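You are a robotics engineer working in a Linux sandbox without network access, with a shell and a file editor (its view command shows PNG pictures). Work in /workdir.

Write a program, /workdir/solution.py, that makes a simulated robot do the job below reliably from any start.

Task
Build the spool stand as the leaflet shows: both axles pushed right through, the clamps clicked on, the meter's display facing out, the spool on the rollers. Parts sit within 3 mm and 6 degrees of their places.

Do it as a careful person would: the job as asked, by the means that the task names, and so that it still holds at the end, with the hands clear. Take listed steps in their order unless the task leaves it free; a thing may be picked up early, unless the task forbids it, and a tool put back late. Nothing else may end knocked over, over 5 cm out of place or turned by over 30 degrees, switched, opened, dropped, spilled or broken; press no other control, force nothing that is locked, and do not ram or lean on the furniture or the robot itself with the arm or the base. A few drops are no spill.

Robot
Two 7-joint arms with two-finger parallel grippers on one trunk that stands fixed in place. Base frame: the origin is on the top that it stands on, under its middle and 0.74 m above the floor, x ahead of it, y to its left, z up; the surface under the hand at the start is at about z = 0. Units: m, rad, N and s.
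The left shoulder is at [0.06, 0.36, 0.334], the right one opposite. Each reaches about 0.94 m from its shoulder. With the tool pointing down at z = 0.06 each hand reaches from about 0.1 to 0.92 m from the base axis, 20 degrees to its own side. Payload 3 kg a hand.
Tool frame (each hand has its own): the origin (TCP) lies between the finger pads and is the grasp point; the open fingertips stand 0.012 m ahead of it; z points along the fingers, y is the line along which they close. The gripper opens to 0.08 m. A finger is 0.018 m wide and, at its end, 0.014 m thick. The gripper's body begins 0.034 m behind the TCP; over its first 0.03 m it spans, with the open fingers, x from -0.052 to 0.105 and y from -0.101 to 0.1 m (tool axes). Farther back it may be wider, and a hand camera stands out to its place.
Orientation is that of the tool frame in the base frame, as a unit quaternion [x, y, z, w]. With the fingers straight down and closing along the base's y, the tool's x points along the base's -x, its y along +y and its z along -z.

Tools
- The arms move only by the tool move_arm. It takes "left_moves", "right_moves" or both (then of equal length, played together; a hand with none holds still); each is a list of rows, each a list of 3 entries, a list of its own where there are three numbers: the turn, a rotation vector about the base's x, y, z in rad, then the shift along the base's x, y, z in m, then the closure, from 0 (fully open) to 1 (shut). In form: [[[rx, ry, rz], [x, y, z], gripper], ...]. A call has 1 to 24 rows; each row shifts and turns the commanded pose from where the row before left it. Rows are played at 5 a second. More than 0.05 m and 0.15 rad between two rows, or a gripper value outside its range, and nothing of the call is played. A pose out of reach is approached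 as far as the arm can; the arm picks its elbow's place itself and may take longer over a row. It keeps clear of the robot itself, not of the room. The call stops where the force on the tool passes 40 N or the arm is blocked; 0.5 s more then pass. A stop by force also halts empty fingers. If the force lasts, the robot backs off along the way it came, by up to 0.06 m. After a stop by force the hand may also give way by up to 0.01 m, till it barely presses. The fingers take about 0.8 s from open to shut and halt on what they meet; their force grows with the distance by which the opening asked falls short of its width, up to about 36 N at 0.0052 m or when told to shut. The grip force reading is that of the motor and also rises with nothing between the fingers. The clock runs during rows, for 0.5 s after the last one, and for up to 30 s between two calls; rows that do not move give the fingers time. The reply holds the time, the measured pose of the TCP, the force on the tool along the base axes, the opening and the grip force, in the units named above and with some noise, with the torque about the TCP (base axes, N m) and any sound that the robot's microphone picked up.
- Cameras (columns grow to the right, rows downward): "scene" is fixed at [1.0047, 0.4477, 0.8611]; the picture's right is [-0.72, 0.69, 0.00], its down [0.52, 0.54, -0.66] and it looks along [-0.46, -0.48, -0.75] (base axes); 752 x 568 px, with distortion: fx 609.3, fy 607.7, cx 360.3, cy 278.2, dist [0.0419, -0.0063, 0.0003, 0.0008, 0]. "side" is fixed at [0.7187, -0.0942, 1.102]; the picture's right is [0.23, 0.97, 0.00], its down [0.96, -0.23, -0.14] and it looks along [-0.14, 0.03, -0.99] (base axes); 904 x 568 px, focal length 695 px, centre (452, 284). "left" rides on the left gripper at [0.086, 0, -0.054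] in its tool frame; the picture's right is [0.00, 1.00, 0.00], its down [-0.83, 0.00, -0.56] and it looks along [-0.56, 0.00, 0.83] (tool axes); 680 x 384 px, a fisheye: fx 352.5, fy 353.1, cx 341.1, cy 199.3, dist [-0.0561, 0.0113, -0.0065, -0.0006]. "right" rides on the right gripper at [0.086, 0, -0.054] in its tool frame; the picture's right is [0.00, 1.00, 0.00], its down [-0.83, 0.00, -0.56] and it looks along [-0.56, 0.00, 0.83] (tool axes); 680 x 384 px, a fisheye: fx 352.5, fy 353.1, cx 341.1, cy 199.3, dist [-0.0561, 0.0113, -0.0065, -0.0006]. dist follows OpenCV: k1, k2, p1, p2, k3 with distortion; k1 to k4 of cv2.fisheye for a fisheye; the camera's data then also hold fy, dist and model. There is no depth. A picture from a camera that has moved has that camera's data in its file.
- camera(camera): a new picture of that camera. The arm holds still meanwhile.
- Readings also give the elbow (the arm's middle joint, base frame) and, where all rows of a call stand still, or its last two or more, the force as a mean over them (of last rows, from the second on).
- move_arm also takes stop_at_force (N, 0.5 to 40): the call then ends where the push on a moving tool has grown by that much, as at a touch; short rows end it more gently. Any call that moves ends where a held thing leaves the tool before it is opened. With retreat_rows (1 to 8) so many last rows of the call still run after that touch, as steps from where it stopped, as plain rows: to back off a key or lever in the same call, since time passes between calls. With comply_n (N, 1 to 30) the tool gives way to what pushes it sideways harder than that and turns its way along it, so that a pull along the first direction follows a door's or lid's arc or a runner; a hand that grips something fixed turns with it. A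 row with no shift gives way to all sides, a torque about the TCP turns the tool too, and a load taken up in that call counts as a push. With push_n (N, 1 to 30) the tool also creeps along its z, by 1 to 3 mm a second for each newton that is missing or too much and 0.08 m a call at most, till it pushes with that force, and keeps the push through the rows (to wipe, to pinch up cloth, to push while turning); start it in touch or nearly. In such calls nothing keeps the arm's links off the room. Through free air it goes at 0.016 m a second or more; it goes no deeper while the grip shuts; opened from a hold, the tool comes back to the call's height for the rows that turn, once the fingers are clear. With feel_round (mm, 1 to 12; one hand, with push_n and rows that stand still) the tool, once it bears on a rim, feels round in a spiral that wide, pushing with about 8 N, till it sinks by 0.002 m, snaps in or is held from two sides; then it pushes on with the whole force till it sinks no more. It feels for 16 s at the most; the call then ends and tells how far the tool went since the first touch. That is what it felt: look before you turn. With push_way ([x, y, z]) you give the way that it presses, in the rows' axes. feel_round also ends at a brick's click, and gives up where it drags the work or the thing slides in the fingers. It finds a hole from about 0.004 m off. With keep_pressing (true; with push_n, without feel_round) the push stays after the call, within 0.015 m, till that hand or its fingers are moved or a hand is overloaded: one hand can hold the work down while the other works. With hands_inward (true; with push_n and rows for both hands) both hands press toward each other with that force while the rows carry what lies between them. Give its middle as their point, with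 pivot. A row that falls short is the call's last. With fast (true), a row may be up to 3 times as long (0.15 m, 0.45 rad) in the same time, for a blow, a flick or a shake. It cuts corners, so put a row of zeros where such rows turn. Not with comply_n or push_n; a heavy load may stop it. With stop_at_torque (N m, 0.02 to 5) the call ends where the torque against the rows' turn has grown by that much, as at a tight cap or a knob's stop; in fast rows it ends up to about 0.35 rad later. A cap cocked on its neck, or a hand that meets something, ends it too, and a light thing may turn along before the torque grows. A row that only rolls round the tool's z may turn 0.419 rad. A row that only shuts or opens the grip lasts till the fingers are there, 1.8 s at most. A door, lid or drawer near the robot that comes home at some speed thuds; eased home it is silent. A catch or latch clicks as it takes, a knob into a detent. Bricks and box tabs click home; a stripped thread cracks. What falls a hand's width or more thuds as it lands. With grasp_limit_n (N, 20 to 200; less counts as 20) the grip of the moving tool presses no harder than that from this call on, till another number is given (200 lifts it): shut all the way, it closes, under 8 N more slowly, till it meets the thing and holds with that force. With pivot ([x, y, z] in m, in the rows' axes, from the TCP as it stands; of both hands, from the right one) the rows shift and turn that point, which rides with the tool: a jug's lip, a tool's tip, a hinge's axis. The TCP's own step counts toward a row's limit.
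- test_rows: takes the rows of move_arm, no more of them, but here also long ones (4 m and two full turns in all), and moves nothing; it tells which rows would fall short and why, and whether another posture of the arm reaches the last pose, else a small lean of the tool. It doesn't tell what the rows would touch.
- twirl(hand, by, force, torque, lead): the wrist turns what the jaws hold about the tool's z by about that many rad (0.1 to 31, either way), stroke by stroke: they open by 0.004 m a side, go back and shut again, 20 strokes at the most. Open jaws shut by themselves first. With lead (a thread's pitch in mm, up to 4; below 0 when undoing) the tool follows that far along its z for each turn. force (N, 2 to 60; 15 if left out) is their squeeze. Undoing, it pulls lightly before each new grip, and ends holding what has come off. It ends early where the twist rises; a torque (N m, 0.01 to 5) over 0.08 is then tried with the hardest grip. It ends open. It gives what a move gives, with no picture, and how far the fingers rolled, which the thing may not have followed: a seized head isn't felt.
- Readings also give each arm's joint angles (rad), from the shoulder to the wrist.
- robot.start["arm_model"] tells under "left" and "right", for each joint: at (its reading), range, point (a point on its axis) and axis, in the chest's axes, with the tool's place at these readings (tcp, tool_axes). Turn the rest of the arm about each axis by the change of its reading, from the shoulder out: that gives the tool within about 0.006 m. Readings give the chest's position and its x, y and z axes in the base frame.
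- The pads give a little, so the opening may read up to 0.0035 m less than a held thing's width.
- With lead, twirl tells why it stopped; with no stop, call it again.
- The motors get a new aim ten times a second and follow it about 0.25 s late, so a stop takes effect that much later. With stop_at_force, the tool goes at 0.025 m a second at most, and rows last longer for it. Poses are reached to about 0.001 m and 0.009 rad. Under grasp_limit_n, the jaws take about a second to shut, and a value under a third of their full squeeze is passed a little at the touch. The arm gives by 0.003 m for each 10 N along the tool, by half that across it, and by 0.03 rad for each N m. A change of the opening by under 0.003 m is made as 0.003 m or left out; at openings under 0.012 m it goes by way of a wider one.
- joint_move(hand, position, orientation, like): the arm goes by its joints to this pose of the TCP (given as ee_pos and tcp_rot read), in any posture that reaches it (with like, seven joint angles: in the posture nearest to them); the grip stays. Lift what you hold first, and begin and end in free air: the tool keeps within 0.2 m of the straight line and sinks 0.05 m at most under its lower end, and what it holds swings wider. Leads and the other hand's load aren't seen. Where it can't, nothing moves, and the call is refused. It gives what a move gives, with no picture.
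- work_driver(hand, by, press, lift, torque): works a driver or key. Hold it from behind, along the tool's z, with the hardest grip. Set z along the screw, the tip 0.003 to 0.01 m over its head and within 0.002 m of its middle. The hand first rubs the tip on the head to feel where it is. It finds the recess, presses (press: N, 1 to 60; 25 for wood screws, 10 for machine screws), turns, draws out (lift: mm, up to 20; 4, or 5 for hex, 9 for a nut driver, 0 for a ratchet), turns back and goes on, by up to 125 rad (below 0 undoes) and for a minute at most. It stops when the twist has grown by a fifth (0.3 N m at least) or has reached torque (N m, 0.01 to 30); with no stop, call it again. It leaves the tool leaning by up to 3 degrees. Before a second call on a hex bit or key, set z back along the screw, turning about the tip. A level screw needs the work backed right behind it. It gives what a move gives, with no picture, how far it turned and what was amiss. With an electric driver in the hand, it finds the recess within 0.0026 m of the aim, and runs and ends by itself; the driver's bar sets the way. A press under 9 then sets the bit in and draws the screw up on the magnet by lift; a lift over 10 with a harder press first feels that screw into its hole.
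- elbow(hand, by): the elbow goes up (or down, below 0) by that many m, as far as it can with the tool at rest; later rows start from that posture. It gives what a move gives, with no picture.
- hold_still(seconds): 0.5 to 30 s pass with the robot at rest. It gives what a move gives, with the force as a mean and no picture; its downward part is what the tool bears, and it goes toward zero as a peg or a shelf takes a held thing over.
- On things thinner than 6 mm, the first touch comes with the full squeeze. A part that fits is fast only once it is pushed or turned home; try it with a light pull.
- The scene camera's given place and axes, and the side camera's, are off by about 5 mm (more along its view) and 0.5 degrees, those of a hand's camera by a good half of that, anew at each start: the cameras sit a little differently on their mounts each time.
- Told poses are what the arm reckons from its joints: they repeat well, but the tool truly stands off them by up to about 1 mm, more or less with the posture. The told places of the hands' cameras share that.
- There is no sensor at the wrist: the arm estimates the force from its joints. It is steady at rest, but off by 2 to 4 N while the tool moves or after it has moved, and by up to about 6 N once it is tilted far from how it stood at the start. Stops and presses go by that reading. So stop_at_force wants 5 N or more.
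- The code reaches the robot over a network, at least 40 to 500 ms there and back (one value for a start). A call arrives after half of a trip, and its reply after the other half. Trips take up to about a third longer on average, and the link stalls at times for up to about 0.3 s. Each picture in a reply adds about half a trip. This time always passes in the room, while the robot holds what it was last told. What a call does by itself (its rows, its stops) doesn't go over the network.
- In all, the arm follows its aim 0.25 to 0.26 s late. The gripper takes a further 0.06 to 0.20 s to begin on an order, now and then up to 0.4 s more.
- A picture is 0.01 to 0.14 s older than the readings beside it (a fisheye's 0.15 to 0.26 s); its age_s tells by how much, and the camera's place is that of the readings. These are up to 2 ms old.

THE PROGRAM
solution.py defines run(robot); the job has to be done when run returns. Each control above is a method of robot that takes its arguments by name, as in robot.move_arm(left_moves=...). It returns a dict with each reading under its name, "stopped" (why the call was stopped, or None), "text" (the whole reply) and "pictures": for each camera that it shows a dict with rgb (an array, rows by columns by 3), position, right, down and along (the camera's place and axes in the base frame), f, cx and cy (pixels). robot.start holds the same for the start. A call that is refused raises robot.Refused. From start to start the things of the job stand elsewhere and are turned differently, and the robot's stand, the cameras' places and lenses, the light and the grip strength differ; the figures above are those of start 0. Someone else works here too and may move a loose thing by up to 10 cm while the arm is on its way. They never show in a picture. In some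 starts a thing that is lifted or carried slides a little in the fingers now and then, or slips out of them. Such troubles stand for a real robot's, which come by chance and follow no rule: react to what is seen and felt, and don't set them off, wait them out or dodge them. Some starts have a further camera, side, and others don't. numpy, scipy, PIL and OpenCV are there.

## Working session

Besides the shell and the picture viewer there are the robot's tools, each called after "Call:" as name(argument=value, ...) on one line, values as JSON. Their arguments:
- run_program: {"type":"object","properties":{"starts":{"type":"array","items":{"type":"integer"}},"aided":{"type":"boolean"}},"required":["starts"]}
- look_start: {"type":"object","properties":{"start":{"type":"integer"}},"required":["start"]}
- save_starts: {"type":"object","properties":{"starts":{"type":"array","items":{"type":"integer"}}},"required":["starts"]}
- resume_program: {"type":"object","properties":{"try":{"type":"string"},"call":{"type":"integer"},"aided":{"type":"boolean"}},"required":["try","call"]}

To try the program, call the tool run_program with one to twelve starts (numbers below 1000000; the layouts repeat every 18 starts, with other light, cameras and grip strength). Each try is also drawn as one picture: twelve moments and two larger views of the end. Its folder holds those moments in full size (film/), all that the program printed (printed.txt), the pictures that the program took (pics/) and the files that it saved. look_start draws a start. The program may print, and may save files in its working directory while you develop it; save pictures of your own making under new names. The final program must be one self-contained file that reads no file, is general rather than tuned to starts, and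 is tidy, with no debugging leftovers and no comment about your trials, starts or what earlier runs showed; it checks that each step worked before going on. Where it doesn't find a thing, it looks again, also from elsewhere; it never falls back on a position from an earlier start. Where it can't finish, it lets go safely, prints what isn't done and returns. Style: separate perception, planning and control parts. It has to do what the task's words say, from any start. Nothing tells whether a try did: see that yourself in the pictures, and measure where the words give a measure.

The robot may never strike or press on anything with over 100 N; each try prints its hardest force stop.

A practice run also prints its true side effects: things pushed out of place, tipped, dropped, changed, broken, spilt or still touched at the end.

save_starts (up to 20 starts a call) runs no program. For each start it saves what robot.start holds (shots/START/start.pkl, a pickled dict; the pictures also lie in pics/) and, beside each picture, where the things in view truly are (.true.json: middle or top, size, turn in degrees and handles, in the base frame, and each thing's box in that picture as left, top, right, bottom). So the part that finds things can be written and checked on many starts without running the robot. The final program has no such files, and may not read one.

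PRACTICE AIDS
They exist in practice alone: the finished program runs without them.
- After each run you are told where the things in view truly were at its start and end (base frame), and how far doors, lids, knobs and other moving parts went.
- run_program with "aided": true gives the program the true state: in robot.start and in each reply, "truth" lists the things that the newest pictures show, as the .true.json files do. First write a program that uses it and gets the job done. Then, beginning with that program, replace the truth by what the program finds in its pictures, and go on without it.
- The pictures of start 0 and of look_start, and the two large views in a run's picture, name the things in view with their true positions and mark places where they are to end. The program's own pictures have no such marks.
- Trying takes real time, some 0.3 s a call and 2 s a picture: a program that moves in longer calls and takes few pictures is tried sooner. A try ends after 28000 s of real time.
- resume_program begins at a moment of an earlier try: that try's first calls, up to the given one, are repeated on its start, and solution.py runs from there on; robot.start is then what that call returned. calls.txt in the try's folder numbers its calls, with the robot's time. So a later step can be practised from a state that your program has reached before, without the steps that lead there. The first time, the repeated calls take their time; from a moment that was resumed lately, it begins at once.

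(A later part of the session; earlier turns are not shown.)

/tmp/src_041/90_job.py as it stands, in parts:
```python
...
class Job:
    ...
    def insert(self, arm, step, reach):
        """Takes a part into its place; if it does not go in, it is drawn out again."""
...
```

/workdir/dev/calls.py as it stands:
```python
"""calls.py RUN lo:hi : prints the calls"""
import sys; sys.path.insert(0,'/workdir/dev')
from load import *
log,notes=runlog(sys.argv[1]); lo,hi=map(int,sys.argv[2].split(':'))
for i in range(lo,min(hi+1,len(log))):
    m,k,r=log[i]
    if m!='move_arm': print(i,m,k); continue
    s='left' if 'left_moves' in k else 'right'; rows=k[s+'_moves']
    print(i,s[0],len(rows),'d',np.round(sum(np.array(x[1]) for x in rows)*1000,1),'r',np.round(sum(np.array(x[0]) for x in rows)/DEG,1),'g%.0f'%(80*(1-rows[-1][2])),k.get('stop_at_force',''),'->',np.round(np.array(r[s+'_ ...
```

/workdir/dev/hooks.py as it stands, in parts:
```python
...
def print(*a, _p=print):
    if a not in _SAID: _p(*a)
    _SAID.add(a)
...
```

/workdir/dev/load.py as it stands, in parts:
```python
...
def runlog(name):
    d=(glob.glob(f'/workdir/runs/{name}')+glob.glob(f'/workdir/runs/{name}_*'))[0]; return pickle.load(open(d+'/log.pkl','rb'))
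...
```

```bash
cd /workdir; cat src/50_scene.py
```

```text
# ---------------------------------------------------------------------------------------------
# Perception: what is where
# ---------------------------------------------------------------------------------------------

# How far a held part may have slid (mm across and along the fingers) and swung (degrees), and how much better it
# must then fit the picture.
SLIDES = [(1, 1, 0.3, 0.0), (1.2, 1.5, 1.5, 0.04), (1, 7, 0.5, 0.08), (2, 5, 4, 0.11), (9, 9, 18, 0.2)]

NOTE = lambda *a: None

def find_mount(shots):
    """How a hand's camera sits off its told place, from pictures of its open jaws and the tool's poses."""
    pictures = [Picture(data) for data, _ in shots]
    for picture, (_, tool) in zip(pictures, shots):
        picture.pose = invert(tool) @ picture.pose
    pads, _ = fit_edges(Body(PADS, np.eye(4)), pictures, [Body(BETWEEN_PADS, np.eye(4))], (2.5, 2.5, 2.5, .1, .1, .1))
    return invert(pictures[0].pose) @ invert(pads) @ pictures[0].pose


@dataclass(eq=False)
class Part(Body):
    kind: Kind
    step: Step = None
    held: bool = False
    display_seen: bool = False
    missed: tuple = ()
    rests: tuple = ()

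    @property
    def oriented(self):
        """Whether it is known which way round the part is."""
        return self.display_seen or self.kind is not METER


def levelled(kind, pose, within, rests=None):
    """The pose set level if it is close to a way of lying on level ground, else None."""
    ups = [pose[:3, :3] @ alike @ unit(rest) for alike in kind.alike for rest in rests or kind.rests]
    tilt = swing(highest((up[2], up) for up in ups), Z)
    return moved(pose, rotation=tilt, about=carry(pose, kind.shape.middle)) if np.linalg.norm(tilt) < within else None


def nearest_alike(kind, pose, wanted):
    """Of the poses in which a part looks and fits as in a given one, the one turned least from `wanted`."""
    return highest((np.trace(wanted[:3, :3].T @ pose[:3, :3] @ alike), pose @ make_pose(rotation=alike))
                   for alike in kind.alike)


def askew(kind, pose, wanted):
    """The rotation vector by which a part is turned from a pose; a round part's turn about its axis doesn't count."""
    pose = nearest_alike(kind, pose, wanted)
    return swing(wanted[:3, 1], pose[:3, 1]) if kind.round else turn_between(wanted, pose)


def squared(kind, pose, board):
    """A pose in which a round part's free turn about its axis is set by the board's axes."""
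    axis = pose[:3, 1]
    across = unit(np.cross(axis, board[:3, 1] if abs(axis[2]) > 0.7 else Z))
    return make_pose(pose[:3, 3], np.column_stack([across, axis, np.cross(across, axis)])) if kind.round else pose


def brightness(body, picture, others):
    """The median brightness of as much of a body as a picture shows."""
    pixels = picture.project(body.wire[picture.shows(body.wire, others)])
    return np.median(sample(picture.rgb, pixels[None])) if len(pixels) else np.nan


def turned_over(body, turned):
    """A body's pose after a half turn about its middle."""
    return body.pose @ make_pose(body.shape.middle - turned @ body.shape.middle, turned)


def right_way_up(cheek, found, picture, others):
    """A cheek's fit, or that of it turned over if this is better; notches in view give more edges to find."""
    over, found_over = fit_edges(Body(cheek.shape, turned_over(cheek, turn(np.pi * X))), [picture], others, (2,) * 6)
    edges, edges_over = (len(visible_edges(picture, Body(cheek.shape, pose), others, pose, 5000)[0]) + 1
                         for pose in (cheek.pose, over))
    gain = found_over - found + np.clip(0.75 * np.log(edges_over / edges), -0.3, 0.3)
    return (over, found_over) if gain > 0 else (cheek.pose, found)


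def display_contrast(pose, picture, others):
    """How much brighter a picture shows the meter's display than the frame round it; 0 if it shows too little."""
    face = np.roll(flat_grid(np.arange(-23, 24), np.arange(1, 32), 6.9), 1, -1).reshape(-1, 3) * MM
    lit = (np.abs(face - DISPLAY[1]) < DISPLAY[2]).all(1)
    face = carry(pose, face)
    shown = picture.shows(face, others)
    if pose[:3, 0] @ unit(picture.eye - face.mean(0)) < 0.25 or min((shown & lit).sum(), (shown & ~lit).sum()) < 100:
        return 0.0
    light = np.log(sample(picture.rgb, picture.project(face[None]))[0, :, 1] + 5)
    return float(light[shown & lit].mean() - light[shown & ~lit].mean())


def orient_meter(meter, picture, others):
    """Turns the meter's pose the way round in which a picture shows its display, if it does."""
    poses = [turned_over(meter, flip) for flip in both_ends(turns(X, 2))]
    contrasts = [display_contrast(pose, picture, others) for pose in poses]
    NOTE("display", meter, meter.pose, max(contrasts), contrasts)
    if max(contrasts) > 0.3:
        meter.pose, meter.display_seen = poses[np.argmax(contrasts)], True
    elif meter.pose[2, 0] > 0.8:
        meter.pose = poses[1]


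class Scene:
    """The bench and the parts on it, as the pictures have shown them."""

    def __init__(self, pictures):
        self.board = find_board(pictures)
        self.leaflet = []
        self.parts = []
        self.lost = []
        self.refuted = []

    @property
    def cradles(self):
        return [Body(shape, self.board @ make_pose(place[:3, 3] * (1, 1, 0))) for _, shape, place in CRADLES]

    @property
    def base(self):
        return next((part for part in self.parts if part.kind is BASE), None)

    @property
    def seated(self):
        return [part for part in self.parts if part.step]

    def loose(self, kind):
        return [part for part in self.parts if part.kind is kind and not part.step]

    def holds(self, step):
        """Whether a step's part sits in the stand."""
        return any(part.step is step for part in self.parts)

    def missing(self, kind):
        """How many parts of a kind have not been found."""
        return (kind is BASE) + sum(step.kind is kind for step in STEPS) - sum(part.kind is kind for part in self.parts)

    def bodies(self, *without):
        fixtures = [Body(LABEL, self.board), Body(WALL, self.board), Body(TRUNK, np.eye(4)), *self.cradles]
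        return [body for body in (*fixtures, *self.leaflet, *self.parts) if body not in without]

    def obstacles(self, *without):
        """What a hand has to keep clear of."""
        held = [part for part in self.parts if part.held]
        return [Body(BOARD, self.board), *self.bodies(*without, *held)]

    def ground(self, point):
        return BOARD_TOP * covers(BOARD, self.board, point)

    def views(self, pictures, part=None):
        """The pictures' evidence about a known part, or about things that are not known yet."""
        for picture in pictures:
            if picture.classes is None:
                picture.classes = classify(picture, self.board)
        return [Evidence(picture, self.bodies(part), part is None) for picture in pictures]

    def quality(self, body, found, views):
        """How sure it is that a body is there, from its colours and the share of its edges found; sure over 0."""
        middle = body.middle
        in_reach = covers(BENCH, self.board, middle) and TRUNK.distance(middle[None])[0] > 0.04 and middle[0] > 0.05
        colours = standing_out(body, views) if in_reach else -1
        return min(colours - 0.15, found - 0.4) + (colours + found - 1) / 4 - 0.15 * self.refutations(body)

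    def refutations(self, body):
        """How often a closer look has not borne out such a body in that place."""
        return sum(body.shape is other.shape and distance(body.pose, other.pose) < 8 * MM for other in self.refuted)

    def unsupported(self, body):
        """By how much a body hangs in the air or sticks in other things."""
        return abs(clearance([body], self.obstacles(), 0.03))

    def matches(self, kind, place, views, tumbled):
        """Bodies of a kind near a place that fit the pictures, each with its quality."""
        poses = tumbled_poses(kind, place) if tumbled else resting_poses(kind, place, self.ground(place), kind.rests)
        for pose in match_colours(kind, poses, views, tumbled):
            if standing_out(Body(kind.shape, pose), views) > -0.1:
                spread = (3, 3, 3, *(4 + 3 * tumbled,) * 3)
                pose, found = self.fit(kind, pose, [view.picture for view in views], self.bodies(), spread)
                body = Body(kind.shape, pose)
                doubt = tumbled and 0.05 + 30 * max(0.0, self.unsupported(body) - 3 * MM)
                yield self.quality(body, found, views) - doubt, body

    def candidates(self, kind, pictures, count, around=None):
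        """Up to `count` poses of things of a kind that are not known yet: lying level, or round a place in any way."""
        views, scored, chosen = self.views(pictures), [], {}
        places = [(place, False) for place in likely_places(kind, views, self.board, 2 * count + 4, around)]
        if around is not None:
            places = places[:3] + [(place, True) for place in likely_places(kind, views, self.board, 2, around, True)]
        for place, tumbled in places:
            sure = [body for body, quality in chosen.items() if quality > 0.35 + 0.2 * tumbled]
            near = [view for view in views if view.picture.shows(place[None], view.known)[0] or tumbled]
            near = sorted(near, key=lambda view: np.linalg.norm(view.picture.eye - place))[:3]
            if len(sure) >= count or not near or any(body.gap_to_points(place[None], 1) < 8 * MM for body in sure):
                continue
            scored += self.matches(kind, place, near, tumbled)
            chosen = {}
            for quality, body in sorted(scored, key=lambda pair: -pair[0]):
                if quality > 0 and len(chosen) < count and not any(body.overlaps(other) for other in chosen):
                    chosen[body] = quality
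        NOTE and [NOTE("found", Part(kind.shape, body.pose, kind), body.pose, quality, around) for body, quality in chosen.items()]
        return [body.pose for body in chosen]

    @staticmethod
    def fit(kind, pose, pictures, others, spread):
        pose, found = fit_edges(Body(kind.shape, pose), pictures, others, spread)
        level = levelled(kind, pose, 6 * DEG)
        if level is not None:
            level, found_level = fit_edges(Body(kind.shape, level), pictures, others, (1, 1, 1, 0.1, 0.1, 1))
            if found_level > found - 0.08:
                return level, found_level
        return pose, found

    def search(self, kind, pictures, around=None):
        """Adds the parts of a kind that are still missing, as far as the pictures show them."""
        poses = self.candidates(kind, pictures, self.missing(kind), around) if self.missing(kind) and pictures else []
        self.parts += [Part(kind.shape, pose, kind) for pose in poses]
        return bool(poses)

    def search_stand(self, pictures):
        """Looks for the base, with all that sits in it, anywhere in the pictures."""
        stand, solids = [self.base, *self.seated], {}
        for part in stand:
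            shift = np.array(part.step.place if part.step else 0) * MM
            for colour, group in part.shape.by_colour.items():
                solids.setdefault(colour, []).extend((axis, centre + shift, half) for axis, centre, half in group)
        self.parts = [part for part in self.parts if part not in stand]
        poses = self.candidates(Kind("stand", Shape(3.0, **solids), [Z], [np.eye(3)]), pictures, 1)
        self.parts += stand
        for pose in poses:
            self.move_stand(pose)
        return bool(poses)

    def search_leaflet(self, pictures):
        self.leaflet = []
        for pose in self.candidates(FIGURE, pictures, 1):
            frame = make_pose(carry(pose, FIGURE.shape.middle))
            pose, _ = fit_edges(Body(SHEET, pose), pictures, self.bodies(), (4, 4, 1, 0.3, 0.3, 4), frame)
            self.leaflet = [Body(LEAFLET, pose)]

    def search_all(self, pictures):
        """Looks for everything that is missing, the most telling things first."""
        self.board, _ = fit_edges(Body(BOARD, self.board), pictures, self.parts, (5, 5, 0.1, 0.01, 0.01, 0.6))
        if not self.leaflet:
            self.search_leaflet(pictures)
        for kind in KINDS:
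            self.search(kind, pictures)

    def forget(self, part):
        self.parts.remove(part)
        self.lost.append(part)

    def cradle_place(self, kind, pose, within):
        """The place in a cradle that a part is within so many mm and twice as many degrees of, or None."""
        for place in (self.board @ place for held, _, place in CRADLES if held is kind):
            if distance(place, pose) < within * MM and np.linalg.norm(askew(kind, pose, place)) < 2 * within * DEG:
                return place
        return None

    def bedded(self, kind, pose, eye):
        """The pose set exactly into a cradle or on the ground, as seen from an eye, if it is close to that."""
        place = self.cradle_place(kind, pose, 9)
        if place is not None:
            poses = [(moved(pose, rotation=-askew(kind, pose, place)), (place - pose)[2, 3])]
        else:
            poses = [(level, max(self.ground(corner) - corner[2] for corner in Body(kind.shape, level).corners))
                     for rest in kind.rests if (level := levelled(kind, pose, 7 * DEG, [rest])) is not None]
        ray = carry(pose, kind.shape.middle) - eye
        poses = [(-rise, moved(level, rise * ray / ray[2])) for level, rise in poses if -9 * MM < rise < 12 * MM]
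        return highest(poses) if poses else None

    def confirm(self, part, pictures, spread):
        """Fits a loose part anew, from the last picture if it lies level; if it doesn't show there, it is forgotten."""
        others = self.bodies(part)
        pose, found = fit_edges(part, pictures, others, (spread,) * 6)
        lowest = min(Body(part.shape, pose).wire, key=lambda point: point[2])
        if (sunk := self.ground(lowest) - lowest[2]) > 3 * MM:
            ray = lowest - pictures[-1].eye
            raised = Body(part.shape, moved(pose, sunk * ray / ray[2]))
            pose, found = fit_edges(raised, pictures[-1:], others, (2, 2, 0.7, spread, spread, spread))
        fits = [(found - 0.15, (pose, found))]
        for start, share in ((pose, 0.5), (part.pose, 1)):
            if (start := self.bedded(part.kind, start, pictures[-1].eye)) is not None:
                freedom = np.array([1, 1, 0, 0, 0, 1]) * spread * share + (0, 0, 0.2, 0.05, 0.05, 0)
                fit = fit_edges(Body(part.shape, start), pictures[-1:], others, freedom)
                fits.append((fit[1], fit))
        pose, found = highest(fits)
        if part.kind is CHEEK and self.cradle_place(CHEEK, pose, 4) is None:
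            pose, found = right_way_up(Body(part.shape, pose), found, pictures[-1], others)
        colours = agreement(Body(part.shape, pose), self.views(pictures[-1:], part))
        NOTE("confirm", part, pose, found, (colours, pose is not fits[0][1][0]))
        if found < (0.45 if self.refutations(part) else 0.57) or colours < 0.15:
            self.forget(part)
            self.refuted.append(part)
            raise Trouble(f"the {part.kind.name} is not where it was")
        part.pose, place = pose, self.cradle_place(part.kind, pose, 4)
        if place is not None:
            self.board = moved(self.board, (pose - place)[:3, 3] * (1, 1, 0))

    def seat(self, step):
        """The pose in which a step's part is to end."""
        place = np.array(step.place) * MM
        seat = self.base.pose @ make_pose(place)
        cheeks = [nearest_alike(CHEEK, part.pose, seat) @ make_pose(place - np.array(part.step.place) * MM)
                  for part in self.seated if part.kind is CHEEK and part.step.place[1] * place[1] >= 0]
        if cheeks and any(step.follows):
            shift = np.mean([carry(invert(seat), cheek[:3, 3]) for cheek in cheeks], axis=0) * step.follows
            seat = moved(seat @ make_pose(shift), rotation=turn_between(seat, cheeks[0]) * Z * (len(cheeks) == 1))
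        return seat

    def misfit(self, part, step):
        """How far a part is from its seat: in mm along the way that it goes in and across that, and in degrees."""
        seat = self.base.pose @ make_pose(np.array(step.place) * MM)
        offset = carry(invert(seat), part.pose[:3, 3]) / MM
        turned = np.linalg.norm(askew(part.kind, part.pose, seat)) / DEG
        return -offset @ step.way, np.linalg.norm(np.cross(offset, step.way)), turned

    def way_out(self, part):
        """The shift that frees a loose part: upward, but an axle whose tip is in the stand is drawn out."""
        for seat in (self.seat(step) for step in STEPS if step.kind is part.kind is AXLE):
            x, y, z = carry(invert(seat) @ part.pose, AXLE.shape.low * Y) / MM
            if np.hypot(x, z) < 7 and -60 < y < 44:
                return seat[:3, 1] * (50 - y) * MM
        return 0.02 * Z

    def move_stand(self, pose):
        before, self.base.pose = self.base.pose, levelled(BASE, pose, np.pi)
        for part in self.seated:
            part.pose = self.base.pose @ invert(before) @ part.pose

    def follow_stand(self, pictures):
        """Fits the base anew, and the cheeks within their play; tells whether the pictures show it there."""
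        base = self.base
        pose, found = fit_edges(base, pictures, self.bodies(base), (3, 3, 1.5, 0.2, 0.2, 2))
        NOTE("stand", base, pose, found, 0)
        if found < 0.5:
            return False
        self.move_stand(pose)
        for cheek in (part for part in self.seated if part.kind is CHEEK):
            seat = self.seat(cheek.step)
            pose, found = fit_edges(Body(cheek.shape, seat), pictures, self.bodies(cheek), (.7, .7, .1, .1, .1, .5))
            NOTE("cheek", cheek, pose, found, invert(seat) @ pose)
            cheek.pose = pose if found > 0.4 else cheek.pose
        return True

    def put(self, part, step):
        part.step, part.pose = step, nearest_alike(part.kind, self.seat(step), part.pose)
        self.parts = [other for other in self.parts if other is not part] + [part]

    def in_place(self, part, step, leeway=0.0):
        """Whether a part is in a step's place, give or take so many mm more than a picture can tell."""
        along, across, turned = self.misfit(part, step)
        NOTE("misfit", part, part.pose, 0, (along, across, turned))
        return (abs(along + step.beyond / 2) < 4 + leeway and across < 4 + leeway / 3
                and turned < 4 + 0.07 / part.shape.radius and part.oriented)

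    def fit_load(self, part, picture, tool):
        """Fits a held part anew; that it has slid or swung between the pads is believed only on clear evidence."""
        views = self.views([picture], part)
        for _ in range(2):
            fits, before = [], part.corners
            for across, along, swung, doubt in SLIDES:
                pose, found = fit_edges(part, [picture], self.bodies(part), (across, 0.4, along, 0.3, swung, 0.5), tool)
                body = Body(part.shape, pose)
                colours, stuck = agreement(body, views), body.gap([self.base], MM) < -2 * MM
                NOTE("load", part, pose, found, colours)
                found = np.clip(found, 0 if doubt else 0.4, 1.05 - doubt)
                fits.append((found + colours / 2 - doubt * (1 + 2 * stuck), pose))
            NOTE("held", part, highest(fits), int(np.argmax([f[0] for f in fits])), part.pose)
            part.pose = highest(fits)
            if np.linalg.norm(part.corners - before, axis=1).max() < 4 * MM:
                break

    def fit_axle(self, axle, picture):
        """Fits a seated axle anew; gives by how many mm it stands out."""
        seat = self.seat(axle.step)
        spread = (0.7, 2, 0.3, 0.1, 0.1, 0.3)
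        pose, found = fit_edges(Body(axle.shape, seat), [picture], self.bodies(axle), spread, seat)
        axle.pose = pose if found > 0.5 else seat
        NOTE("axle", axle, axle.pose, found, self.misfit(axle, axle.step))
        return self.misfit(axle, axle.step)[0]

    def fit_seated(self, part, step, picture, spread):
        """Whether a picture shows a part in its place: a meter with its display out, a roller darker than the base."""
        others = self.bodies(part)
        part.pose = nearest_alike(part.kind, self.seat(step), part.pose)
        part.pose, found = fit_edges(part, [picture], others, (1.5, 1.5, 2, spread, spread, spread))
        part.display_seen = part.kind is METER and display_contrast(part.pose, picture, others) > 0.3
        colours = agreement(part, self.views([picture], part))
        NOTE("seated", part, part.pose, found, (colours, part.display_seen))
        if part.kind is ROLLER:
            if brightness(part, picture, others) > 0.6 * brightness(self.base, picture, self.seated):
                return False
        return found > step.shows[0] and colours > step.shows[1] and self.in_place(part, step)
```

```bash
cd /workdir; python dev/calls.py 042_start49 155:168 | cut -c1-260; echo ....; python dev/calls.py 042_start49 270:316 | cut -c1-260; cat runs/042_start49/printed.txt | uniq -c | head -20
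```

```text
155 camera {'camera': 'right'}
156 test_rows {'right_moves': [[[0.0, 0.0, 0.0], [0.0, 0.0, 0.0], 0.625], [[0.020417039738230152, 0.03024943909220854, 0.08133894966767735], [0.0065413303629167086, -0.0061748993122915374, -0.009041725343915258], 0.625], [[0.020485325778931276, 0.0278842986801
157 r 15 d [  85.   -80.3 -117.5] r [ 9.6 12.3 59.7] g30  -> [ 590.  -408.1   90.8] F [0.9, -1.0, 0.9] w30.0  
158 elbow {'hand': 'right', 'by': 0.3}
159 camera {'camera': 'right'}
160 r 3 d [ -0.1   1.8 -14.7] r [ 0.  -0.   0.7] g30  -> [ 590.1 -406.2   75.7] F [-1.1, -0.9, 1.4] w30.0  
161 r 9 d [  0.    0.  -30.5] r [0. 0. 0.] g30 8 -> [ 592.2 -405.3   59.2] F [0.8, 0.0, -0.5] w30.0 stopped in row 7 (right hand): the arm w 
162 test_rows {'right_moves': [[[0.0, 0.0, 0.0], [9.701167255882215e-05, 0.04041489969811202, 0.10833162116496844], 0.625], [[-0.029410333634102077, -0.002599122219335723, -0.08245329161267222], [-0.007446807618099016, -0.028812406948937774, 0.0043320097470067
163 r 17 d [-88.3  79.4 148. ] r [ -9.1 -15.8 -59.3] g30  -> [ 502.5 -326.4  206.3] F [1.7, -0.6, 0.8] w30.0  
164 elbow {'hand': 'right', 'by': 0.3}
165 camera {'camera': 'right'}
166 test_rows {'right_moves': [[[0.0, 0.0, 0.0], [0.0, 0.0, 0.0], 0.625], [[0.032628500284442086, 0.015204297010183401, 0.07792130257737807], [0.004918499637430074, -0.005387186129561239, -0.007869139711051465], 0.625], [[0.02918457874181692, 0.009470476330220
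167 r 17 d [  73.8  -80.8 -118. ] r [ 2.  -5.2 59.5] g30  -> [ 576.1 -407.2   88.1] F [-1.0, 0.2, 0.1] w30.0  
168 camera {'camera': 'right'}
....
270 r 2 d [0.1 0.6 0. ] r [ 0.  -0.   0.2] g25  -> [ 574.1 -266.6   61.7] F [-0.3, 0.8, 0.6] w24.8  
271 r 9 d [  7.9  -0.  -29.7] r [0. 0. 0.] g25 8 -> [ 582.  -266.3   32.1] F [0.2, -0.2, 0.5] w24.8  
272 r 2 d [0 0 0] r [0. 0. 0.] g0  -> [ 582.  -266.4   32.1] F [0.3, -0.1, 0.8] w6.7  
273 r 3 d [ 0.  0. 20.] r [0. 0. 0.] g0  -> [ 582.1 -266.4   52.4] F [-0.1, -0.9, -0.6] w6.7  
274 test_rows {'right_moves': [[[0.0, 0.0, 0.0], [0.0, 0.0, 0.008], 1.0], [[-0.024212011205609795, 0.012432705486158236, 0.1457490551533666], [-0.002019337438195934, 0.010394460965766184, 0.0], 1.0], [[-0.02387143207845874, 0.01169256246207057, 0.1473815143151
275 r 24 d [-23.2 119.5  25.5] r [-13.5   4.7  97.6] g0  -> [ 559.3 -146.    77.1] F [1.1, -0.3, -1.9] w6.7  
276 r 21 d [-19.2  98.7  17.3] r [-7.3  2.1 80.6] g0  -> [540.5 -47.5  94.5] F [0.5, 0.2, -1.3] w6.7  
277 elbow {'hand': 'right', 'by': 0.3}
278 camera {'camera': 'right'}
279 r 3 d [  0.3   1.4 -12.6] r [ 0.  -0.   0.4] g0  -> [540.5 -46.8  81.6] F [-0.2, -0.8, 1.0] w6.7  
280 r 9 d [  0.   -0.  -14.5] r [0. 0. 0.] g0 8.0 -> [543.1 -47.   69.3] F [5.6, -0.1, 3.0] w6.7  
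281 camera {'camera': 'right'}
282 r 2 d [0 0 0] r [0. 0. 0.] g25  -> [543.2 -47.1  69.1] F [0.5, -0.2, 1.5] w24.8  
283 r 6 d [-0. -0. 45.] r [0. 0. 0.] g25  -> [540.6 -46.7 112.1] F [-0.4, -0.4, -1.2] w24.8  
284 camera {'camera': 'right'}
285 test_rows {'right_moves': [[[0.0, 0.0, 0.0], [0.0, 0.0, 0.055999999999999994], 0.6875], [[-0.00935420406163923, -0.003392271860774621, -0.15744318091840132], [-0.003029999999999977, -0.017665000000000007, 0.0], 0.6875], [[-0.007229096742980319, -0.00536017
286 r 24 d [ -33.3 -194.3  130.7] r [ -2.2  -3.8 -98.9] g25  -> [ 507.7 -240.3  242.1] F [1.8, 0.1, 0.5] w24.8  
287 r 18 d [ -27.3 -159.    87.2] r [  2.8  -2.3 -80.5] g25  -> [ 480.1 -398.3  328. ] F [1.6, -0.6, 0.9] w24.8  
288 test_rows {'left_moves': [[[0.018321501255622336, -0.009832668728490626, -0.013812609001724922], [-0.004387324348190558, -0.02386425784980023, -0.005493375487830909], 0.2875], [[0.03190478167475424, -0.024602262864916232, -0.03135837546618308], [-0.0087746
289 l 24 d [-105.3 -572.7 -131.8] r [ -0.8 -12.7 -28.7] g57  -> [ 372.9 -152.8  197.6] F [-1.9, -0.4, -0.3] w56.8  
290 l 4 d [ -8.8 -47.7 -11. ] r [-1.8  0.7 -2.6] g57  -> [ 364.  -200.7  186.3] F [-0.5, -0.1, -1.2] w56.8  
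291 camera {'camera': 'left'}
292 test_rows {'left_moves': [[[0.0, 0.0, 0.0], [0.0, 0.0, 0.0], 0.625], [[0.0504333828809938, 0.005999546465740539, -0.07146868945781307], [0.005545147482278856, -0.004052200131582501, -0.009425459656239032], 0.625], [[0.05012715780207048, 0.01086121886967467
293 l 14 d [  66.5  -48.6 -113.1] r [ 29.   17.6 -57.5] g30  -> [ 430.3 -249.4   73.8] F [-0.8, 0.6, 0.2] w29.7  
294 elbow {'hand': 'left', 'by': 0.3}
295 camera {'camera': 'left'}
296 l 3 d [ -1.7   3.3 -14.6] r [-0. -0. -0.] g30  -> [ 428.7 -246.2   59. ] F [-1.2, -0.5, 1.5] w29.7  
297 l 9 d [  0.    7.9 -29.4] r [0. 0. 0.] g30 8 -> [ 429.2 -241.7   40.5] F [-0.2, -0.1, 0.9] w29.7 stopped in row 8 (left hand): the force  
298 l 2 d [0 0 0] r [0. 0. 0.] g30  -> [ 429.2 -241.7   40.5] F [0.0, -0.2, 0.2] w29.7  
299 l 6 d [  0.  -11.4  43.5] r [0. 0. 0.] g30  -> [ 428.5 -252.9   83.8] F [-0.7, -0.3, -0.3] w29.7  
300 test_rows {'left_moves': [[[0.0, 0.0, 0.0], [0.0, 0.0, 0.08800000000000001], 0.625], [[-0.034703141708894755, -0.05681186912199284, 0.08671244490415382], [-0.0064330666380327806, 0.005302016609560811, 0.0], 0.625], [[-0.03934479831095933, -0.05136793829684
301 l 3 d [ 6.4 30.  39.5] r [0. 0. 0.] g30  -> [ 428.9 -248.9   89.4] F [-0.2, 0.5, 0.0] w29.7  
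302 test_rows {'left_moves': [[[0.0, 0.0, 0.0], [0.0, 0.0, 0.08029655172413795], 0.625], [[-0.010355097111342136, -0.014095487411186389, 0.090880674917187], [0.0035241379310344545, 0.046131034482758626, 0.0005931034482758446], 0.625], [[-0.009240297389455898, 
303 l 3 d [ 6.4 30.  39.4] r [0. 0. 0.] g30  -> [ 429.2 -248.9   89.6] F [-0.1, 0.0, 0.0] w29.7  
304 test_rows {'left_moves': [[[0.0, 0.0, 0.0], [0.0, 0.0, 0.0802896551724138], 0.625], [[-0.010355097111342136, -0.014095487411186389, 0.090880674917187], [0.0035034482758620755, 0.046131034482758626, 0.0005793103448275827], 0.625], [[-0.009240297389455898, -
305 l 3 d [ 6.4 30.1 39.4] r [0. 0. 0.] g30  -> [ 429.2 -248.9   89.6] F [-0.2, 0.0, 0.1] w29.7  
306 test_rows {'left_moves': [[[0.0, 0.0, 0.0], [0.0, 0.0, 0.0802896551724138], 0.625], [[-0.010355097111342136, -0.014095487411186389, 0.090880674917187], [0.0035034482758620755, 0.046131034482758626, 0.0005793103448275827], 0.625], [[-0.009240297389455898, -
307 l 3 d [ 6.4 30.1 39.4] r [0. 0. 0.] g30  -> [ 429.2 -248.9   89.6] F [-0.1, 0.0, 0.1] w29.7  
308 test_rows {'left_moves': [[[0.0, 0.0, 0.0], [0.0, 0.0, 0.0802896551724138], 0.625], [[-0.010355097111342136, -0.014095487411186389, 0.090880674917187], [0.0035034482758620755, 0.046131034482758626, 0.0005793103448275827], 0.625], [[-0.009240297389455898, -
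309 l 3 d [ 6.4 30.1 39.4] r [0. 0. 0.] g30  -> [ 429.1 -248.9   89.6] F [-0.2, 0.0, 0.1] w29.7  
310 test_rows {'left_moves': [[[0.0, 0.0, 0.0], [0.0, 0.0, 0.0802896551724138], 0.625], [[-0.010355097111342136, -0.014095487411186389, 0.090880674917187], [0.0035103448275862204, 0.046131034482758626, 0.0005793103448275827], 0.625], [[-0.009240297389455898, -
311 l 3 d [ 6.4 30.1 39.4] r [0. 0. 0.] g30  -> [ 429.2 -248.9   89.6] F [-0.1, 0.0, 0.1] w29.7  
312 test_rows {'left_moves': [[[0.0, 0.0, 0.0], [0.0, 0.0, 0.0802896551724138], 0.625], [[-0.010355097111342136, -0.014095487411186389, 0.090880674917187], [0.0035034482758620755, 0.046131034482758626, 0.0005793103448275827], 0.625], [[-0.009240297389455898, -
313 l 3 d [ 6.4 30.1 39.4] r [0. 0. 0.] g30  -> [ 429.2 -248.9   89.6] F [-0.2, 0.0, 0.1] w29.7  
314 test_rows {'left_moves': [[[0.0, 0.0, 0.0], [0.0, 0.0, 0.0802896551724138], 0.625], [[-0.010355097111342136, -0.014095487411186389, 0.090880674917187], [0.0035034482758620755, 0.046131034482758626, 0.0005793103448275827], 0.625], [[-0.009240297389455898, -
315 l 3 d [ 6.4 30.1 39.4] r [0. 0. 0.] g30  -> [ 429.2 -248.9   89.6] F [-0.2, 0.1, 0.2] w29.7  
316 test_rows {'left_moves': [[[0.0, 0.0, 0.0], [0.0, 0.0, 0.0802896551724138], 0.625], [[-0.010355097111342136, -0.014095487411186389, 0.090880674917187], [0.0035034482758620755, 0.046131034482758626, 0.0005793103448275827], 0.625], [[-0.009240297389455898, -
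      1 cheek: the right arm was stopped in row 7 (right hand): the arm was blocked; the commanded pose is now the measured one
      1 roller: the left hand missed the roller
      1 roller: the left arm fell short
      1 Stopped: the roller could not be put in. Not done: roller, roller, axle, axle, clamp, clamp, guide, meter, spool.
      1 calls 445 pics 63 cpu 195
```

```bash
cd /workdir; cat dev/calls.py; cat dev/load.py; cat dev/hooks.py; cat dev/chaos.py; ls runs/042_start49
```

```text
"""calls.py RUN lo:hi : prints the calls"""
import sys; sys.path.insert(0,'/workdir/dev')
from load import *
log,notes=runlog(sys.argv[1]); lo,hi=map(int,sys.argv[2].split(':'))
for i in range(lo,min(hi+1,len(log))):
    m,k,r=log[i]
    if m!='move_arm': print(i,m,k); continue
    s='left' if 'left_moves' in k else 'right'; rows=k[s+'_moves']
    print(i,s[0],len(rows),'d',np.round(sum(np.array(x[1]) for x in rows)*1000,1),'r',np.round(sum(np.array(x[0]) for x in rows)/DEG,1),'g%.0f'%(80*(1-rows[-1][2])),k.get('stop_at_force',''),'->',np.round(np.array(r[s+'_ee_pos'])*1000,1),'F',r[s+'_force'],'w%.1f'%(r[s+'_grip_width']*1000),(r['stopped'] or '')[:40], 'HEARD '+r['text'].split('heard:')[1][:30] if 'heard:' in r['text'] else '')
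"""exec all src files into a namespace: from load import *"""
import glob, pickle, sys, time, json
sys.path.insert(0,'/workdir/dev')
for _f in sorted(glob.glob('/workdir/src/*.py')): exec(compile(open(_f).read(),_f,'exec'),globals())
from PIL import Image, ImageDraw
np.set_printoptions(precision=2,suppress=True,linewidth=200)
def start(n): return pickle.load(open(f'/workdir/shots/{n}/start.pkl','rb'))
STARTS=[*range(20),21,24,34,1000,5003,77777]
def sheet(ims,cols,path='/tmp/s.png',labels=None):
    h=max(i.shape[0] for i in ims); w=max(i.shape[1] for i in ims); rows=(len(ims)+cols-1)//cols
    o=Image.new('RGB',(w*cols,h*rows)); d=ImageDraw.Draw(o)
    for k,i in enumerate(ims):
        o.paste(Image.fromarray(np.ascontiguousarray(i.astype(np.uint8))),((k%cols)*w,(k//cols)*h))
        d.text(((k%cols)*w+3,(k//cols)*h+3),str(labels[k]) if labels else str(k),fill=(255,0,255))
    o.save(path)
def overlay(pic,bodies,others=(),centre=None,w=680,h=384,z=1.0,gam=0.75):
    u0=pic.size/2 if centre is None else (pic.project(np.array(centre)) if len(centre)==3 else np.array(centre))
    M=np.array([[z,0,w/2-u0[0]*z],[0,z,h/2-u0[1]*z]])
    im=cv2.warpAffine(pic.rgb,M,(w,h),flags=cv2.INTER_CUBIC); im=(255*(np.clip(im,0,255)/255)**gam).astype(np.uint8)
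    for b in bodies:
        px,_,_=visible_edges(pic,b,[o for o in (*others,*bodies) if o is not b],np.eye(4),5000)
        for q in (px-u0)*z+[w/2,h/2]:
            if z>1.5: cv2.circle(im,(int(round(q[0])),int(round(q[1]))),1,(255,0,0),-1)
            elif 0<=q[0]<w-1 and 0<=q[1]<h-1: im[int(round(q[1])),int(round(q[0]))]=(255,0,0)
    return im
def tool_pose(r,side): return make_pose(r[side+'_ee_pos'],Rotation.from_quat(r[side+'_tcp_rot']).as_matrix())
def six(p): return np.r_[p[:3,3]*1000,Rotation.from_matrix(p[:3,:3]).as_rotvec(degrees=True)]
KIND={'cheek':CHEEK,'bearing':BEARING,'roller':ROLLER,'axle':AXLE,'cartridge':CARTRIDGE,'meter':METER,'guide':GUIDE,'spool':SPOOL,'clamp':CLAMP,'base':BASE}
def truth_things(n):
    T={}
    for f in glob.glob(f'/workdir/shots/{n}/pics/*.true.json'):
        for t in json.load(open(f))['things']: T[(t['name'],tuple(t['centre']))]=t
    return list(T.values())
def unpack(r):
    r=dict(r); r['pictures']={k:dict(v,rgb=cv2.imdecode(v['rgb'],-1)) for k,v in r['pictures'].items()}; return r
@lru_cache(maxsize=2)
def runlog(name):
    d=(glob.glob(f'/workdir/runs/{name}')+glob.glob(f'/workdir/runs/{name}_*'))[0]; return pickle.load(open(d+'/log.pkl','rb'))
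class Replay:
    """plays a recorded run back, call by call"""
    class Refused(Exception): pass
    def __init__(s,name): s.log,s.notes=runlog(name); s.start=unpack(s.log[0][2]); s.i=0
    def __getattr__(s,n):
        def f(**k):
            s.i+=1
            if s.i>=len(s.log): raise EOFError('end of log')
            if s.log[s.i][0]!=n: raise EOFError(f'call {s.i}: {n} vs {s.log[s.i][0]}')
            return unpack(s.log[s.i][2])
        return f
def log_truth(log,upto=None):
    T={}
    for c in log[:upto]:
        t=c[2].get('truth') or []
        if isinstance(t,dict): t=[x for v in t.values() for x in (v['things'] if isinstance(v,dict) else v)]
        for x in t: T[(x['name'],tuple(np.round(x.get('centre',x.get('top')),3)))]=x
    return list(T.values())
NAMES={'side cheek':'cheek','red bearing':'bearing','flanged roller':'roller','knobbed axle':'axle','desiccant cartridge':'cartridge','humidity meter':'meter','filament guide':'guide','sample spool':'spool','bearing clamp':'clamp'}
def kind_of(t):
    for k in ('cheek','bearing','roller','axle','cartridge','meter','guide','spool','clamp'):
        if NAMES.get(t['name'])==k: return k
    return 'base' if 'base' in t['name'] else None
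def compare(scene,T,verbose=False):
    out=[]; used=set()
    for t in T:
        k=kind_of(t)
        if not k: continue
        c=np.array(t.get('centre',t.get('top')))
        ps=[p for p in scene.parts if p.kind.name==k]
        if not ps: out.append(f'MISSING {k}'); continue
        p=min(ps,key=lambda p:np.linalg.norm(p.middle-c)); e=(p.middle-c)*1000
        if np.linalg.norm(e)>12: out.append(f'MISSING {k}@{c}'); continue
        used.add(p)
        if verbose or np.linalg.norm(e)>3: out.append(f'{k} {np.round(e,1)}')
    for p in scene.parts:
        if p not in used and p.kind is not BASE: out.append(f'EXTRA {p.kind.name}@{np.round(p.middle,3)}')
    return out
def survey_pics(name):
    R=Replay(name); job=Job(R)
    shots={a:[(R.start['pictures'][a.side],a.pose)] for a in job.arms}; last={}
    for m,k,r in R.log[1:]:
        if m=='move_arm': last=r
        elif k.get('camera') in('left','right'):
            a=job.arms[k['camera']=='right']; shots[a].append((unpack(r)['pictures'][a.side],tool_pose(last,a.side)))
            if sum(map(len,shots.values()))==10: break
    pics=[]
    for a in job.arms:
        a.mount=find_mount(shots[a]); pics+=[Picture(d,a.mount,[Body(fingers_shape(80),t)]) for d,t in shots[a][1:]]
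    return R,job,pics,shots
PALETTE=np.uint8([(150,110,80),(240,220,170),(90,50,20),(0,0,0),(210,210,210),(80,80,80),(40,80,220),(150,50,200),(230,20,20),(255,140,0),(30,200,60),(255,240,0),(150,255,200)])
def job_at(run,i,robot=None):
    """the Job as it stood at the last state note at or before call i"""
    global find_board
    R=Replay(run); n=[n for n in R.notes if n[1]=='state' and n[0]<=i][-1]; st=n[5]
    keep,find_board=find_board,lambda p:st['board']; job=Job(R); find_board=keep; R.i=n[0]; s=job.scene
    s.board=st['board']; s.leaflet=[Body(LEAFLET,p) for p in st['leaflet']]
    for a,p in zip(job.arms,st.get('parked',(0,0))): a.parked=p
    s.parts=[Part(KIND[k].shape,p,KIND[k],None if sp is None else STEPS[sp],h,d) for k,p,sp,h,d in st['parts']]
    for a,(r,aim,op,m,ld,g) in zip(job.arms,st['arms']):
        a.reply,a.aim,a.opening,a.mount=r,aim,op,m
        if ld is not None: a.load=s.parts[ld]; a.grasp=Grasp(g[0],a.load.kind.grips[g[1]])
    return job,STEPS[n[4]]


# ---- development hooks (not part of the final program)
import pickle as _pk, traceback as _tb, time as _tm
_LOG = []; _NOTES = []
def _pack(r):
    r = dict(r)
    r["pictures"] = {k: dict(v, rgb=cv2.imencode(".png", np.asarray(v["rgb"]), [cv2.IMWRITE_PNG_COMPRESSION, 1])[1]) for k, v in (r.get("pictures") or {}).items()}
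    return r
class _Rec:
    def __init__(s, robot):
        s._r = robot; s.start = robot.start; s.Refused = robot.Refused; _LOG.append(("start", {}, _pack(robot.start)))
    def __getattr__(s, n):
        def f(**k):
            r = getattr(s._r, n)(**k); _LOG.append((n, k, _pack(r))); return r
        return f
def NOTE(what, part, pose, a, b):
    _NOTES.append((len(_LOG) - 1, what, part and part.kind.name, None if pose is None else pose.copy(), a, b))
_run = run
def run(robot):
    t = _tm.process_time()
    try: _run(_Rec(robot))
    except Exception: print(_tb.format_exc()[-900:])
    finally:
        _pk.dump((_LOG, _NOTES), open("log.pkl", "wb"))
        print("calls", len(_LOG) - 1, "pics", sum(c[0] == "camera" for c in _LOG), "cpu %.0f" % (_tm.process_time() - t))
_work_on = Job.advance
def _state(job):
    s = job.scene
    return dict(board=s.board, leaflet=[b.pose for b in s.leaflet], parked=[a.parked for a in job.arms],
                parts=[(p.kind.name, p.pose.copy(), p.step and STEPS.index(p.step), p.held, p.display_seen) for p in s.parts],
                arms=[({k: v for k, v in a.reply.items() if k.startswith(a.side)}, a.aim, a.opening, a.mount, a.load and s.parts.index(a.load),
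                       a.load and (a.grasp.pose, next(i for i, g in enumerate(a.load.kind.grips) if g is a.grasp.grip))) for a in job.arms])
_BEGAN = {}; _SAID = set()
def print(*a, _p=print):
    if a not in _SAID: _p(*a)
    _SAID.add(a)
def _w(job, step):
    if len(_LOG) - _BEGAN.setdefault(step, len(_LOG)) > 420: raise Exception("dev: too many calls in step %d" % STEPS.index(step))
    try: _work_on(job, step)
    finally: _NOTES.append((len(_LOG) - 1, "state", None, None, STEPS.index(step), _state(job)))
Job.advance = _w


# ---- drop harness (development only): lets parts fall on their first carry
_P, _ONLY, _RANGE = 0.45, {'cartridge','cheek','roller','axle','clamp','guide','meter','spool'}, range(16)
_rng = None; _doom = {}; _seen = set()
_take = Arm.take
def _t(arm, part, grasp, twist=0.0):
    global _rng
    _take(arm, part, grasp, twist)
    _rng = _rng or np.random.default_rng(int(arm.robot.start["pictures"]["scene"]["rgb"].astype(int).sum()) % 100000)
    _doom.pop(arm.side, None)
    if _STEP not in _seen and (_ONLY is None or part.kind.name in _ONLY) and _rng.random() < _P:
        _doom[arm.side] = [0.02 + _rng.random() ** 1.5 * 1.0 * distance(part.pose, _JOB.scene.seat(_STEP)), part]
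    _seen.add(_STEP)
Arm.take = _t
_command = Arm.command
def _c(arm, name, **k):
    key = f"{arm.side}_moves"
    if name == "move_arm" and arm.load and arm.side in _doom and _doom[arm.side][1] is arm.load and "stop_at_force" not in k:
        rows = k[key]
        for i, row in enumerate(rows):
            _doom[arm.side][0] -= np.linalg.norm(row[1])
            if _doom[arm.side][0] < 0:
                g = 1 - min(80, arm.width + 10) / 80
                rest = (rows[i:] + [[[0, 0, 0], [0, 0, 0], 1]] * 3)[:3]
                _command(arm, name, **{key: (rows[:i] + [[r[0], r[1], g] for r in rest])[-24:]})
                del _doom[arm.side]; NOTE("drop", arm.load, None, 0, 0)
                arm.reply = dict(arm.reply, stopped="the held thing left the tool")
                return
    _command(arm, name, **k)
Arm.command = _c
_carry_out = Job.carry_out
def _co(job, step):
    global _STEP, _JOB
    _STEP, _JOB = step, job
    if STEPS.index(step) not in _RANGE:
        job.scene.parts.append(Part(Shape(anything=[box(0, 1, 0, 1, 0, 1)]), job.scene.base.pose, FIGURE, step)); return
    _carry_out(job, step)
Job.carry_out = _co
print = lambda *a, _p=print: _p(*a) if not str(a[0]).endswith("slipped out of the hand") else None
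_pick_up = Job.pick_up; _SHOVED = set()
def _pu(job, part, step):
    if part.kind is step.kind and step in _seen and step not in _SHOVED and job.scene.cradle_place(part.kind, part.pose, 9) is None:
        _SHOVED.add(step)
        if _rng.random() < 0.35 and not any(job.scene.in_place(part, o) for o in job.open_steps(part.kind)):
            job.look_over(part, step); job.dislodge(part); return True
    return _pick_up(job, part, step)
Job.pick_up = _pu
_fit_axle = Scene.fit_axle; _FA = []
def _fa(s, a, p):
    _FA.append(0); out = _fit_axle(s, a, p)
    return max(out, 1.6) if len(_FA) == 5 - 2 * (_rng.random() < .5) - 1 else out
Scene.fit_axle = _fa
calls.txt
film
film.png
log.pkl
pics
printed.txt
solution.py
```

```bash
cd /workdir; cat > /tmp/a1.py <<'E'
import sys; sys.path.insert(0,'/workdir/dev')
from load import *
log,notes=runlog('042_start49')
for i in (292,293,294,297,300,301,302):
    print(i,log[i][0],log[i][2]['text'][:900]); print()
E
python /tmp/a1.py
```

```text
292 test_rows every row is in reach

293 move_arm time: 575.8
left_ee_pos: [0.4303, -0.2494, 0.0738]
left_tcp_rot: [0.702, 0.7, 0.091, -0.092]
left_force: [-0.8, 0.6, 0.2]
left_mean force: [-0.82, 0.55, 0.09]
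left_torque: [-0.33, -0.14, -0.09]
left_grip_width: 0.0297
left_grip_force: 0.1
left_joint angles: [0.799, 1.031, 0.403, 1.164, -0.494, 1.267, -0.302]
left_elbow: [0.2528, 0.115, 0.4312]
right_ee_pos: [0.4802, -0.3982, 0.3281]
right_tcp_rot: [-0.001, 1.0, -0.002, 0.0]
right_force: [1.3, -0.6, 1.0]
right_mean force: [1.3, -0.59, 1.0]
right_torque: [-0.09, 0.06, 0.0]
right_grip_width: 0.0248
right_grip_force: 0.1
right_joint angles: [-0.033, -0.375, -0.052, 2.477, -0.026, 1.04, -0.072]
right_elbow: [0.0209, -0.363, 0.658]
left joints allow a turn about the tool's z of: [3.491, -2.618]
chest position: [-0.0002, 0.0001, 0.3339]
chest axes: [[1.0, 0.0, 0.0], [0.0, 1.0, 0.0], [0.0, 0.0, 1.0]]
hardest press of base, trunk or arm so far: 3

294 elbow time: 577.1
left_ee_pos: [0.4308, -0.2491, 0.0737]
left_tcp_rot: [0.702, 0.701, 0.09, -0.092]
left_force: [-1.5, -0.5, -0.3]
left_torque: [-0.03, -0.07, -0.42]
left_grip_width: 0.0297
left_grip_force: 0.0
left_joint angles: [0.901, 1.002, 0.237, 1.171, -0.344, 1.236, -0.365]
left_elbow: [0.237, 0.106, 0.4368]
left hand out of reach, approached as far as the arm can: row 1
right_ee_pos: [0.4802, -0.3981, 0.3281]
right_tcp_rot: [-0.001, 1.0, -0.002, 0.0]
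right_force: [1.2, -1.0, 0.4]
right_torque: [-0.1, -0.04, 0.02]
right_grip_width: 0.0248
right_grip_force: 0.2
right_joint angles: [-0.033, -0.375, -0.052, 2.477, -0.026, 1.04, -0.072]
right_elbow: [0.0209, -0.363, 0.658]
chest position: [-0.0002, 0.0001, 0.3339]
chest axes: [[1.0, 0.0, 0.0], [0.0, 1.0, 0.0], [0.0, 0.0, 1.0]]
hardest press of base, trunk or arm so far: 37 N
stops so far: 1

297 move_arm time: 581.5
left_ee_pos: [0.4292, -0.2417, 0.0405]
left_tcp_rot: [0.702, 0.7, 0.09, -0.091]
left_force: [-0.2, -0.1, 0.9]
left_torque: [-0.1, 0.01, -0.25]
left_grip_width: 0.0297
left_grip_force: 0.1
left_joint angles: [0.895, 1.03, 0.23, 1.21, -0.356, 1.168, -0.353]
left_elbow: [0.24, 0.104, 0.428]
right_ee_pos: [0.4802, -0.3981, 0.3281]
right_tcp_rot: [-0.001, 1.0, -0.002, 0.0]
right_force: [1.1, -0.8, 0.4]
right_torque: [-0.12, -0.05, 0.03]
right_grip_width: 0.0248
right_grip_force: 0.0
right_joint angles: [-0.033, -0.375, -0.052, 2.477, -0.026, 1.04, -0.072]
right_elbow: [0.0209, -0.363, 0.658]
left joints allow a turn about the tool's z of: [3.491, -2.793]
chest position: [-0.0002, 0.0001, 0.3339]
chest axes: [[1.0, 0.0, 0.0], [0.0, 1.0, 0.0], [0.0, 0.0, 1.0]]
hardest press of base, trunk or arm so far: 37 N
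stops so far: 1
stopped in row 8 (left hand): the force on the tool changed

300 test_rows left hand would fall short: row 1, 2, 3 (row 1: the arm would meet the other arm; short by 0.084 m and 0.0 rad; another posture of the arm reaches the last pose)

301 move_arm time: 588.8
left_ee_pos: [0.4289, -0.2489, 0.0894]
left_tcp_rot: [0.702, 0.7, 0.091, -0.091]
left_force: [-0.2, 0.5, 0.0]
left_torque: [-0.2, 0.09, -0.41]
left_grip_width: 0.0297
left_grip_force: 0.1
left_joint angles: [0.899, 0.969, 0.243, 1.189, -0.342, 1.25, -0.363]
left_elbow: [0.235, 0.1082, 0.4471]
left hand out of reach, approached as far as the arm can: row 1 (row 1: the arm would meet the other arm; short by 0.009 m and 0.0 rad)
right_ee_pos: [0.4802, -0.3981, 0.3281]
right_tcp_rot: [-0.001, 1.0, -0.002, 0.0]
right_force: [1.1, -0.8, 0.4]
right_torque: [-0.12, -0.04, 0.03]
right_grip_width: 0.0248
right_grip_force: 0.1
right_joint angles: [-0.033, -0.375, -0.052, 2.477, -0.026, 1.04, -0.072]
right_elbow: [0.0209, -0.363, 0.658]
left joints allow a turn about the tool's z of: [0.0, 0.0]
chest position: [-0.0002, 0.0001, 0.3339]
chest axes: [[1.0, 0.0, 0.0], [0.0, 1.0, 0.0], [0.0,

302 test_rows left hand would fall short: row 1, 2, 3, 4, 5, 6, 7, 8, 9, 10, 11, 12, 13, 14, 15, 16 (row 1: the arm would meet the other arm; short by 0.08 m and 0.0 rad; another posture of the arm reaches the last pose)
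```

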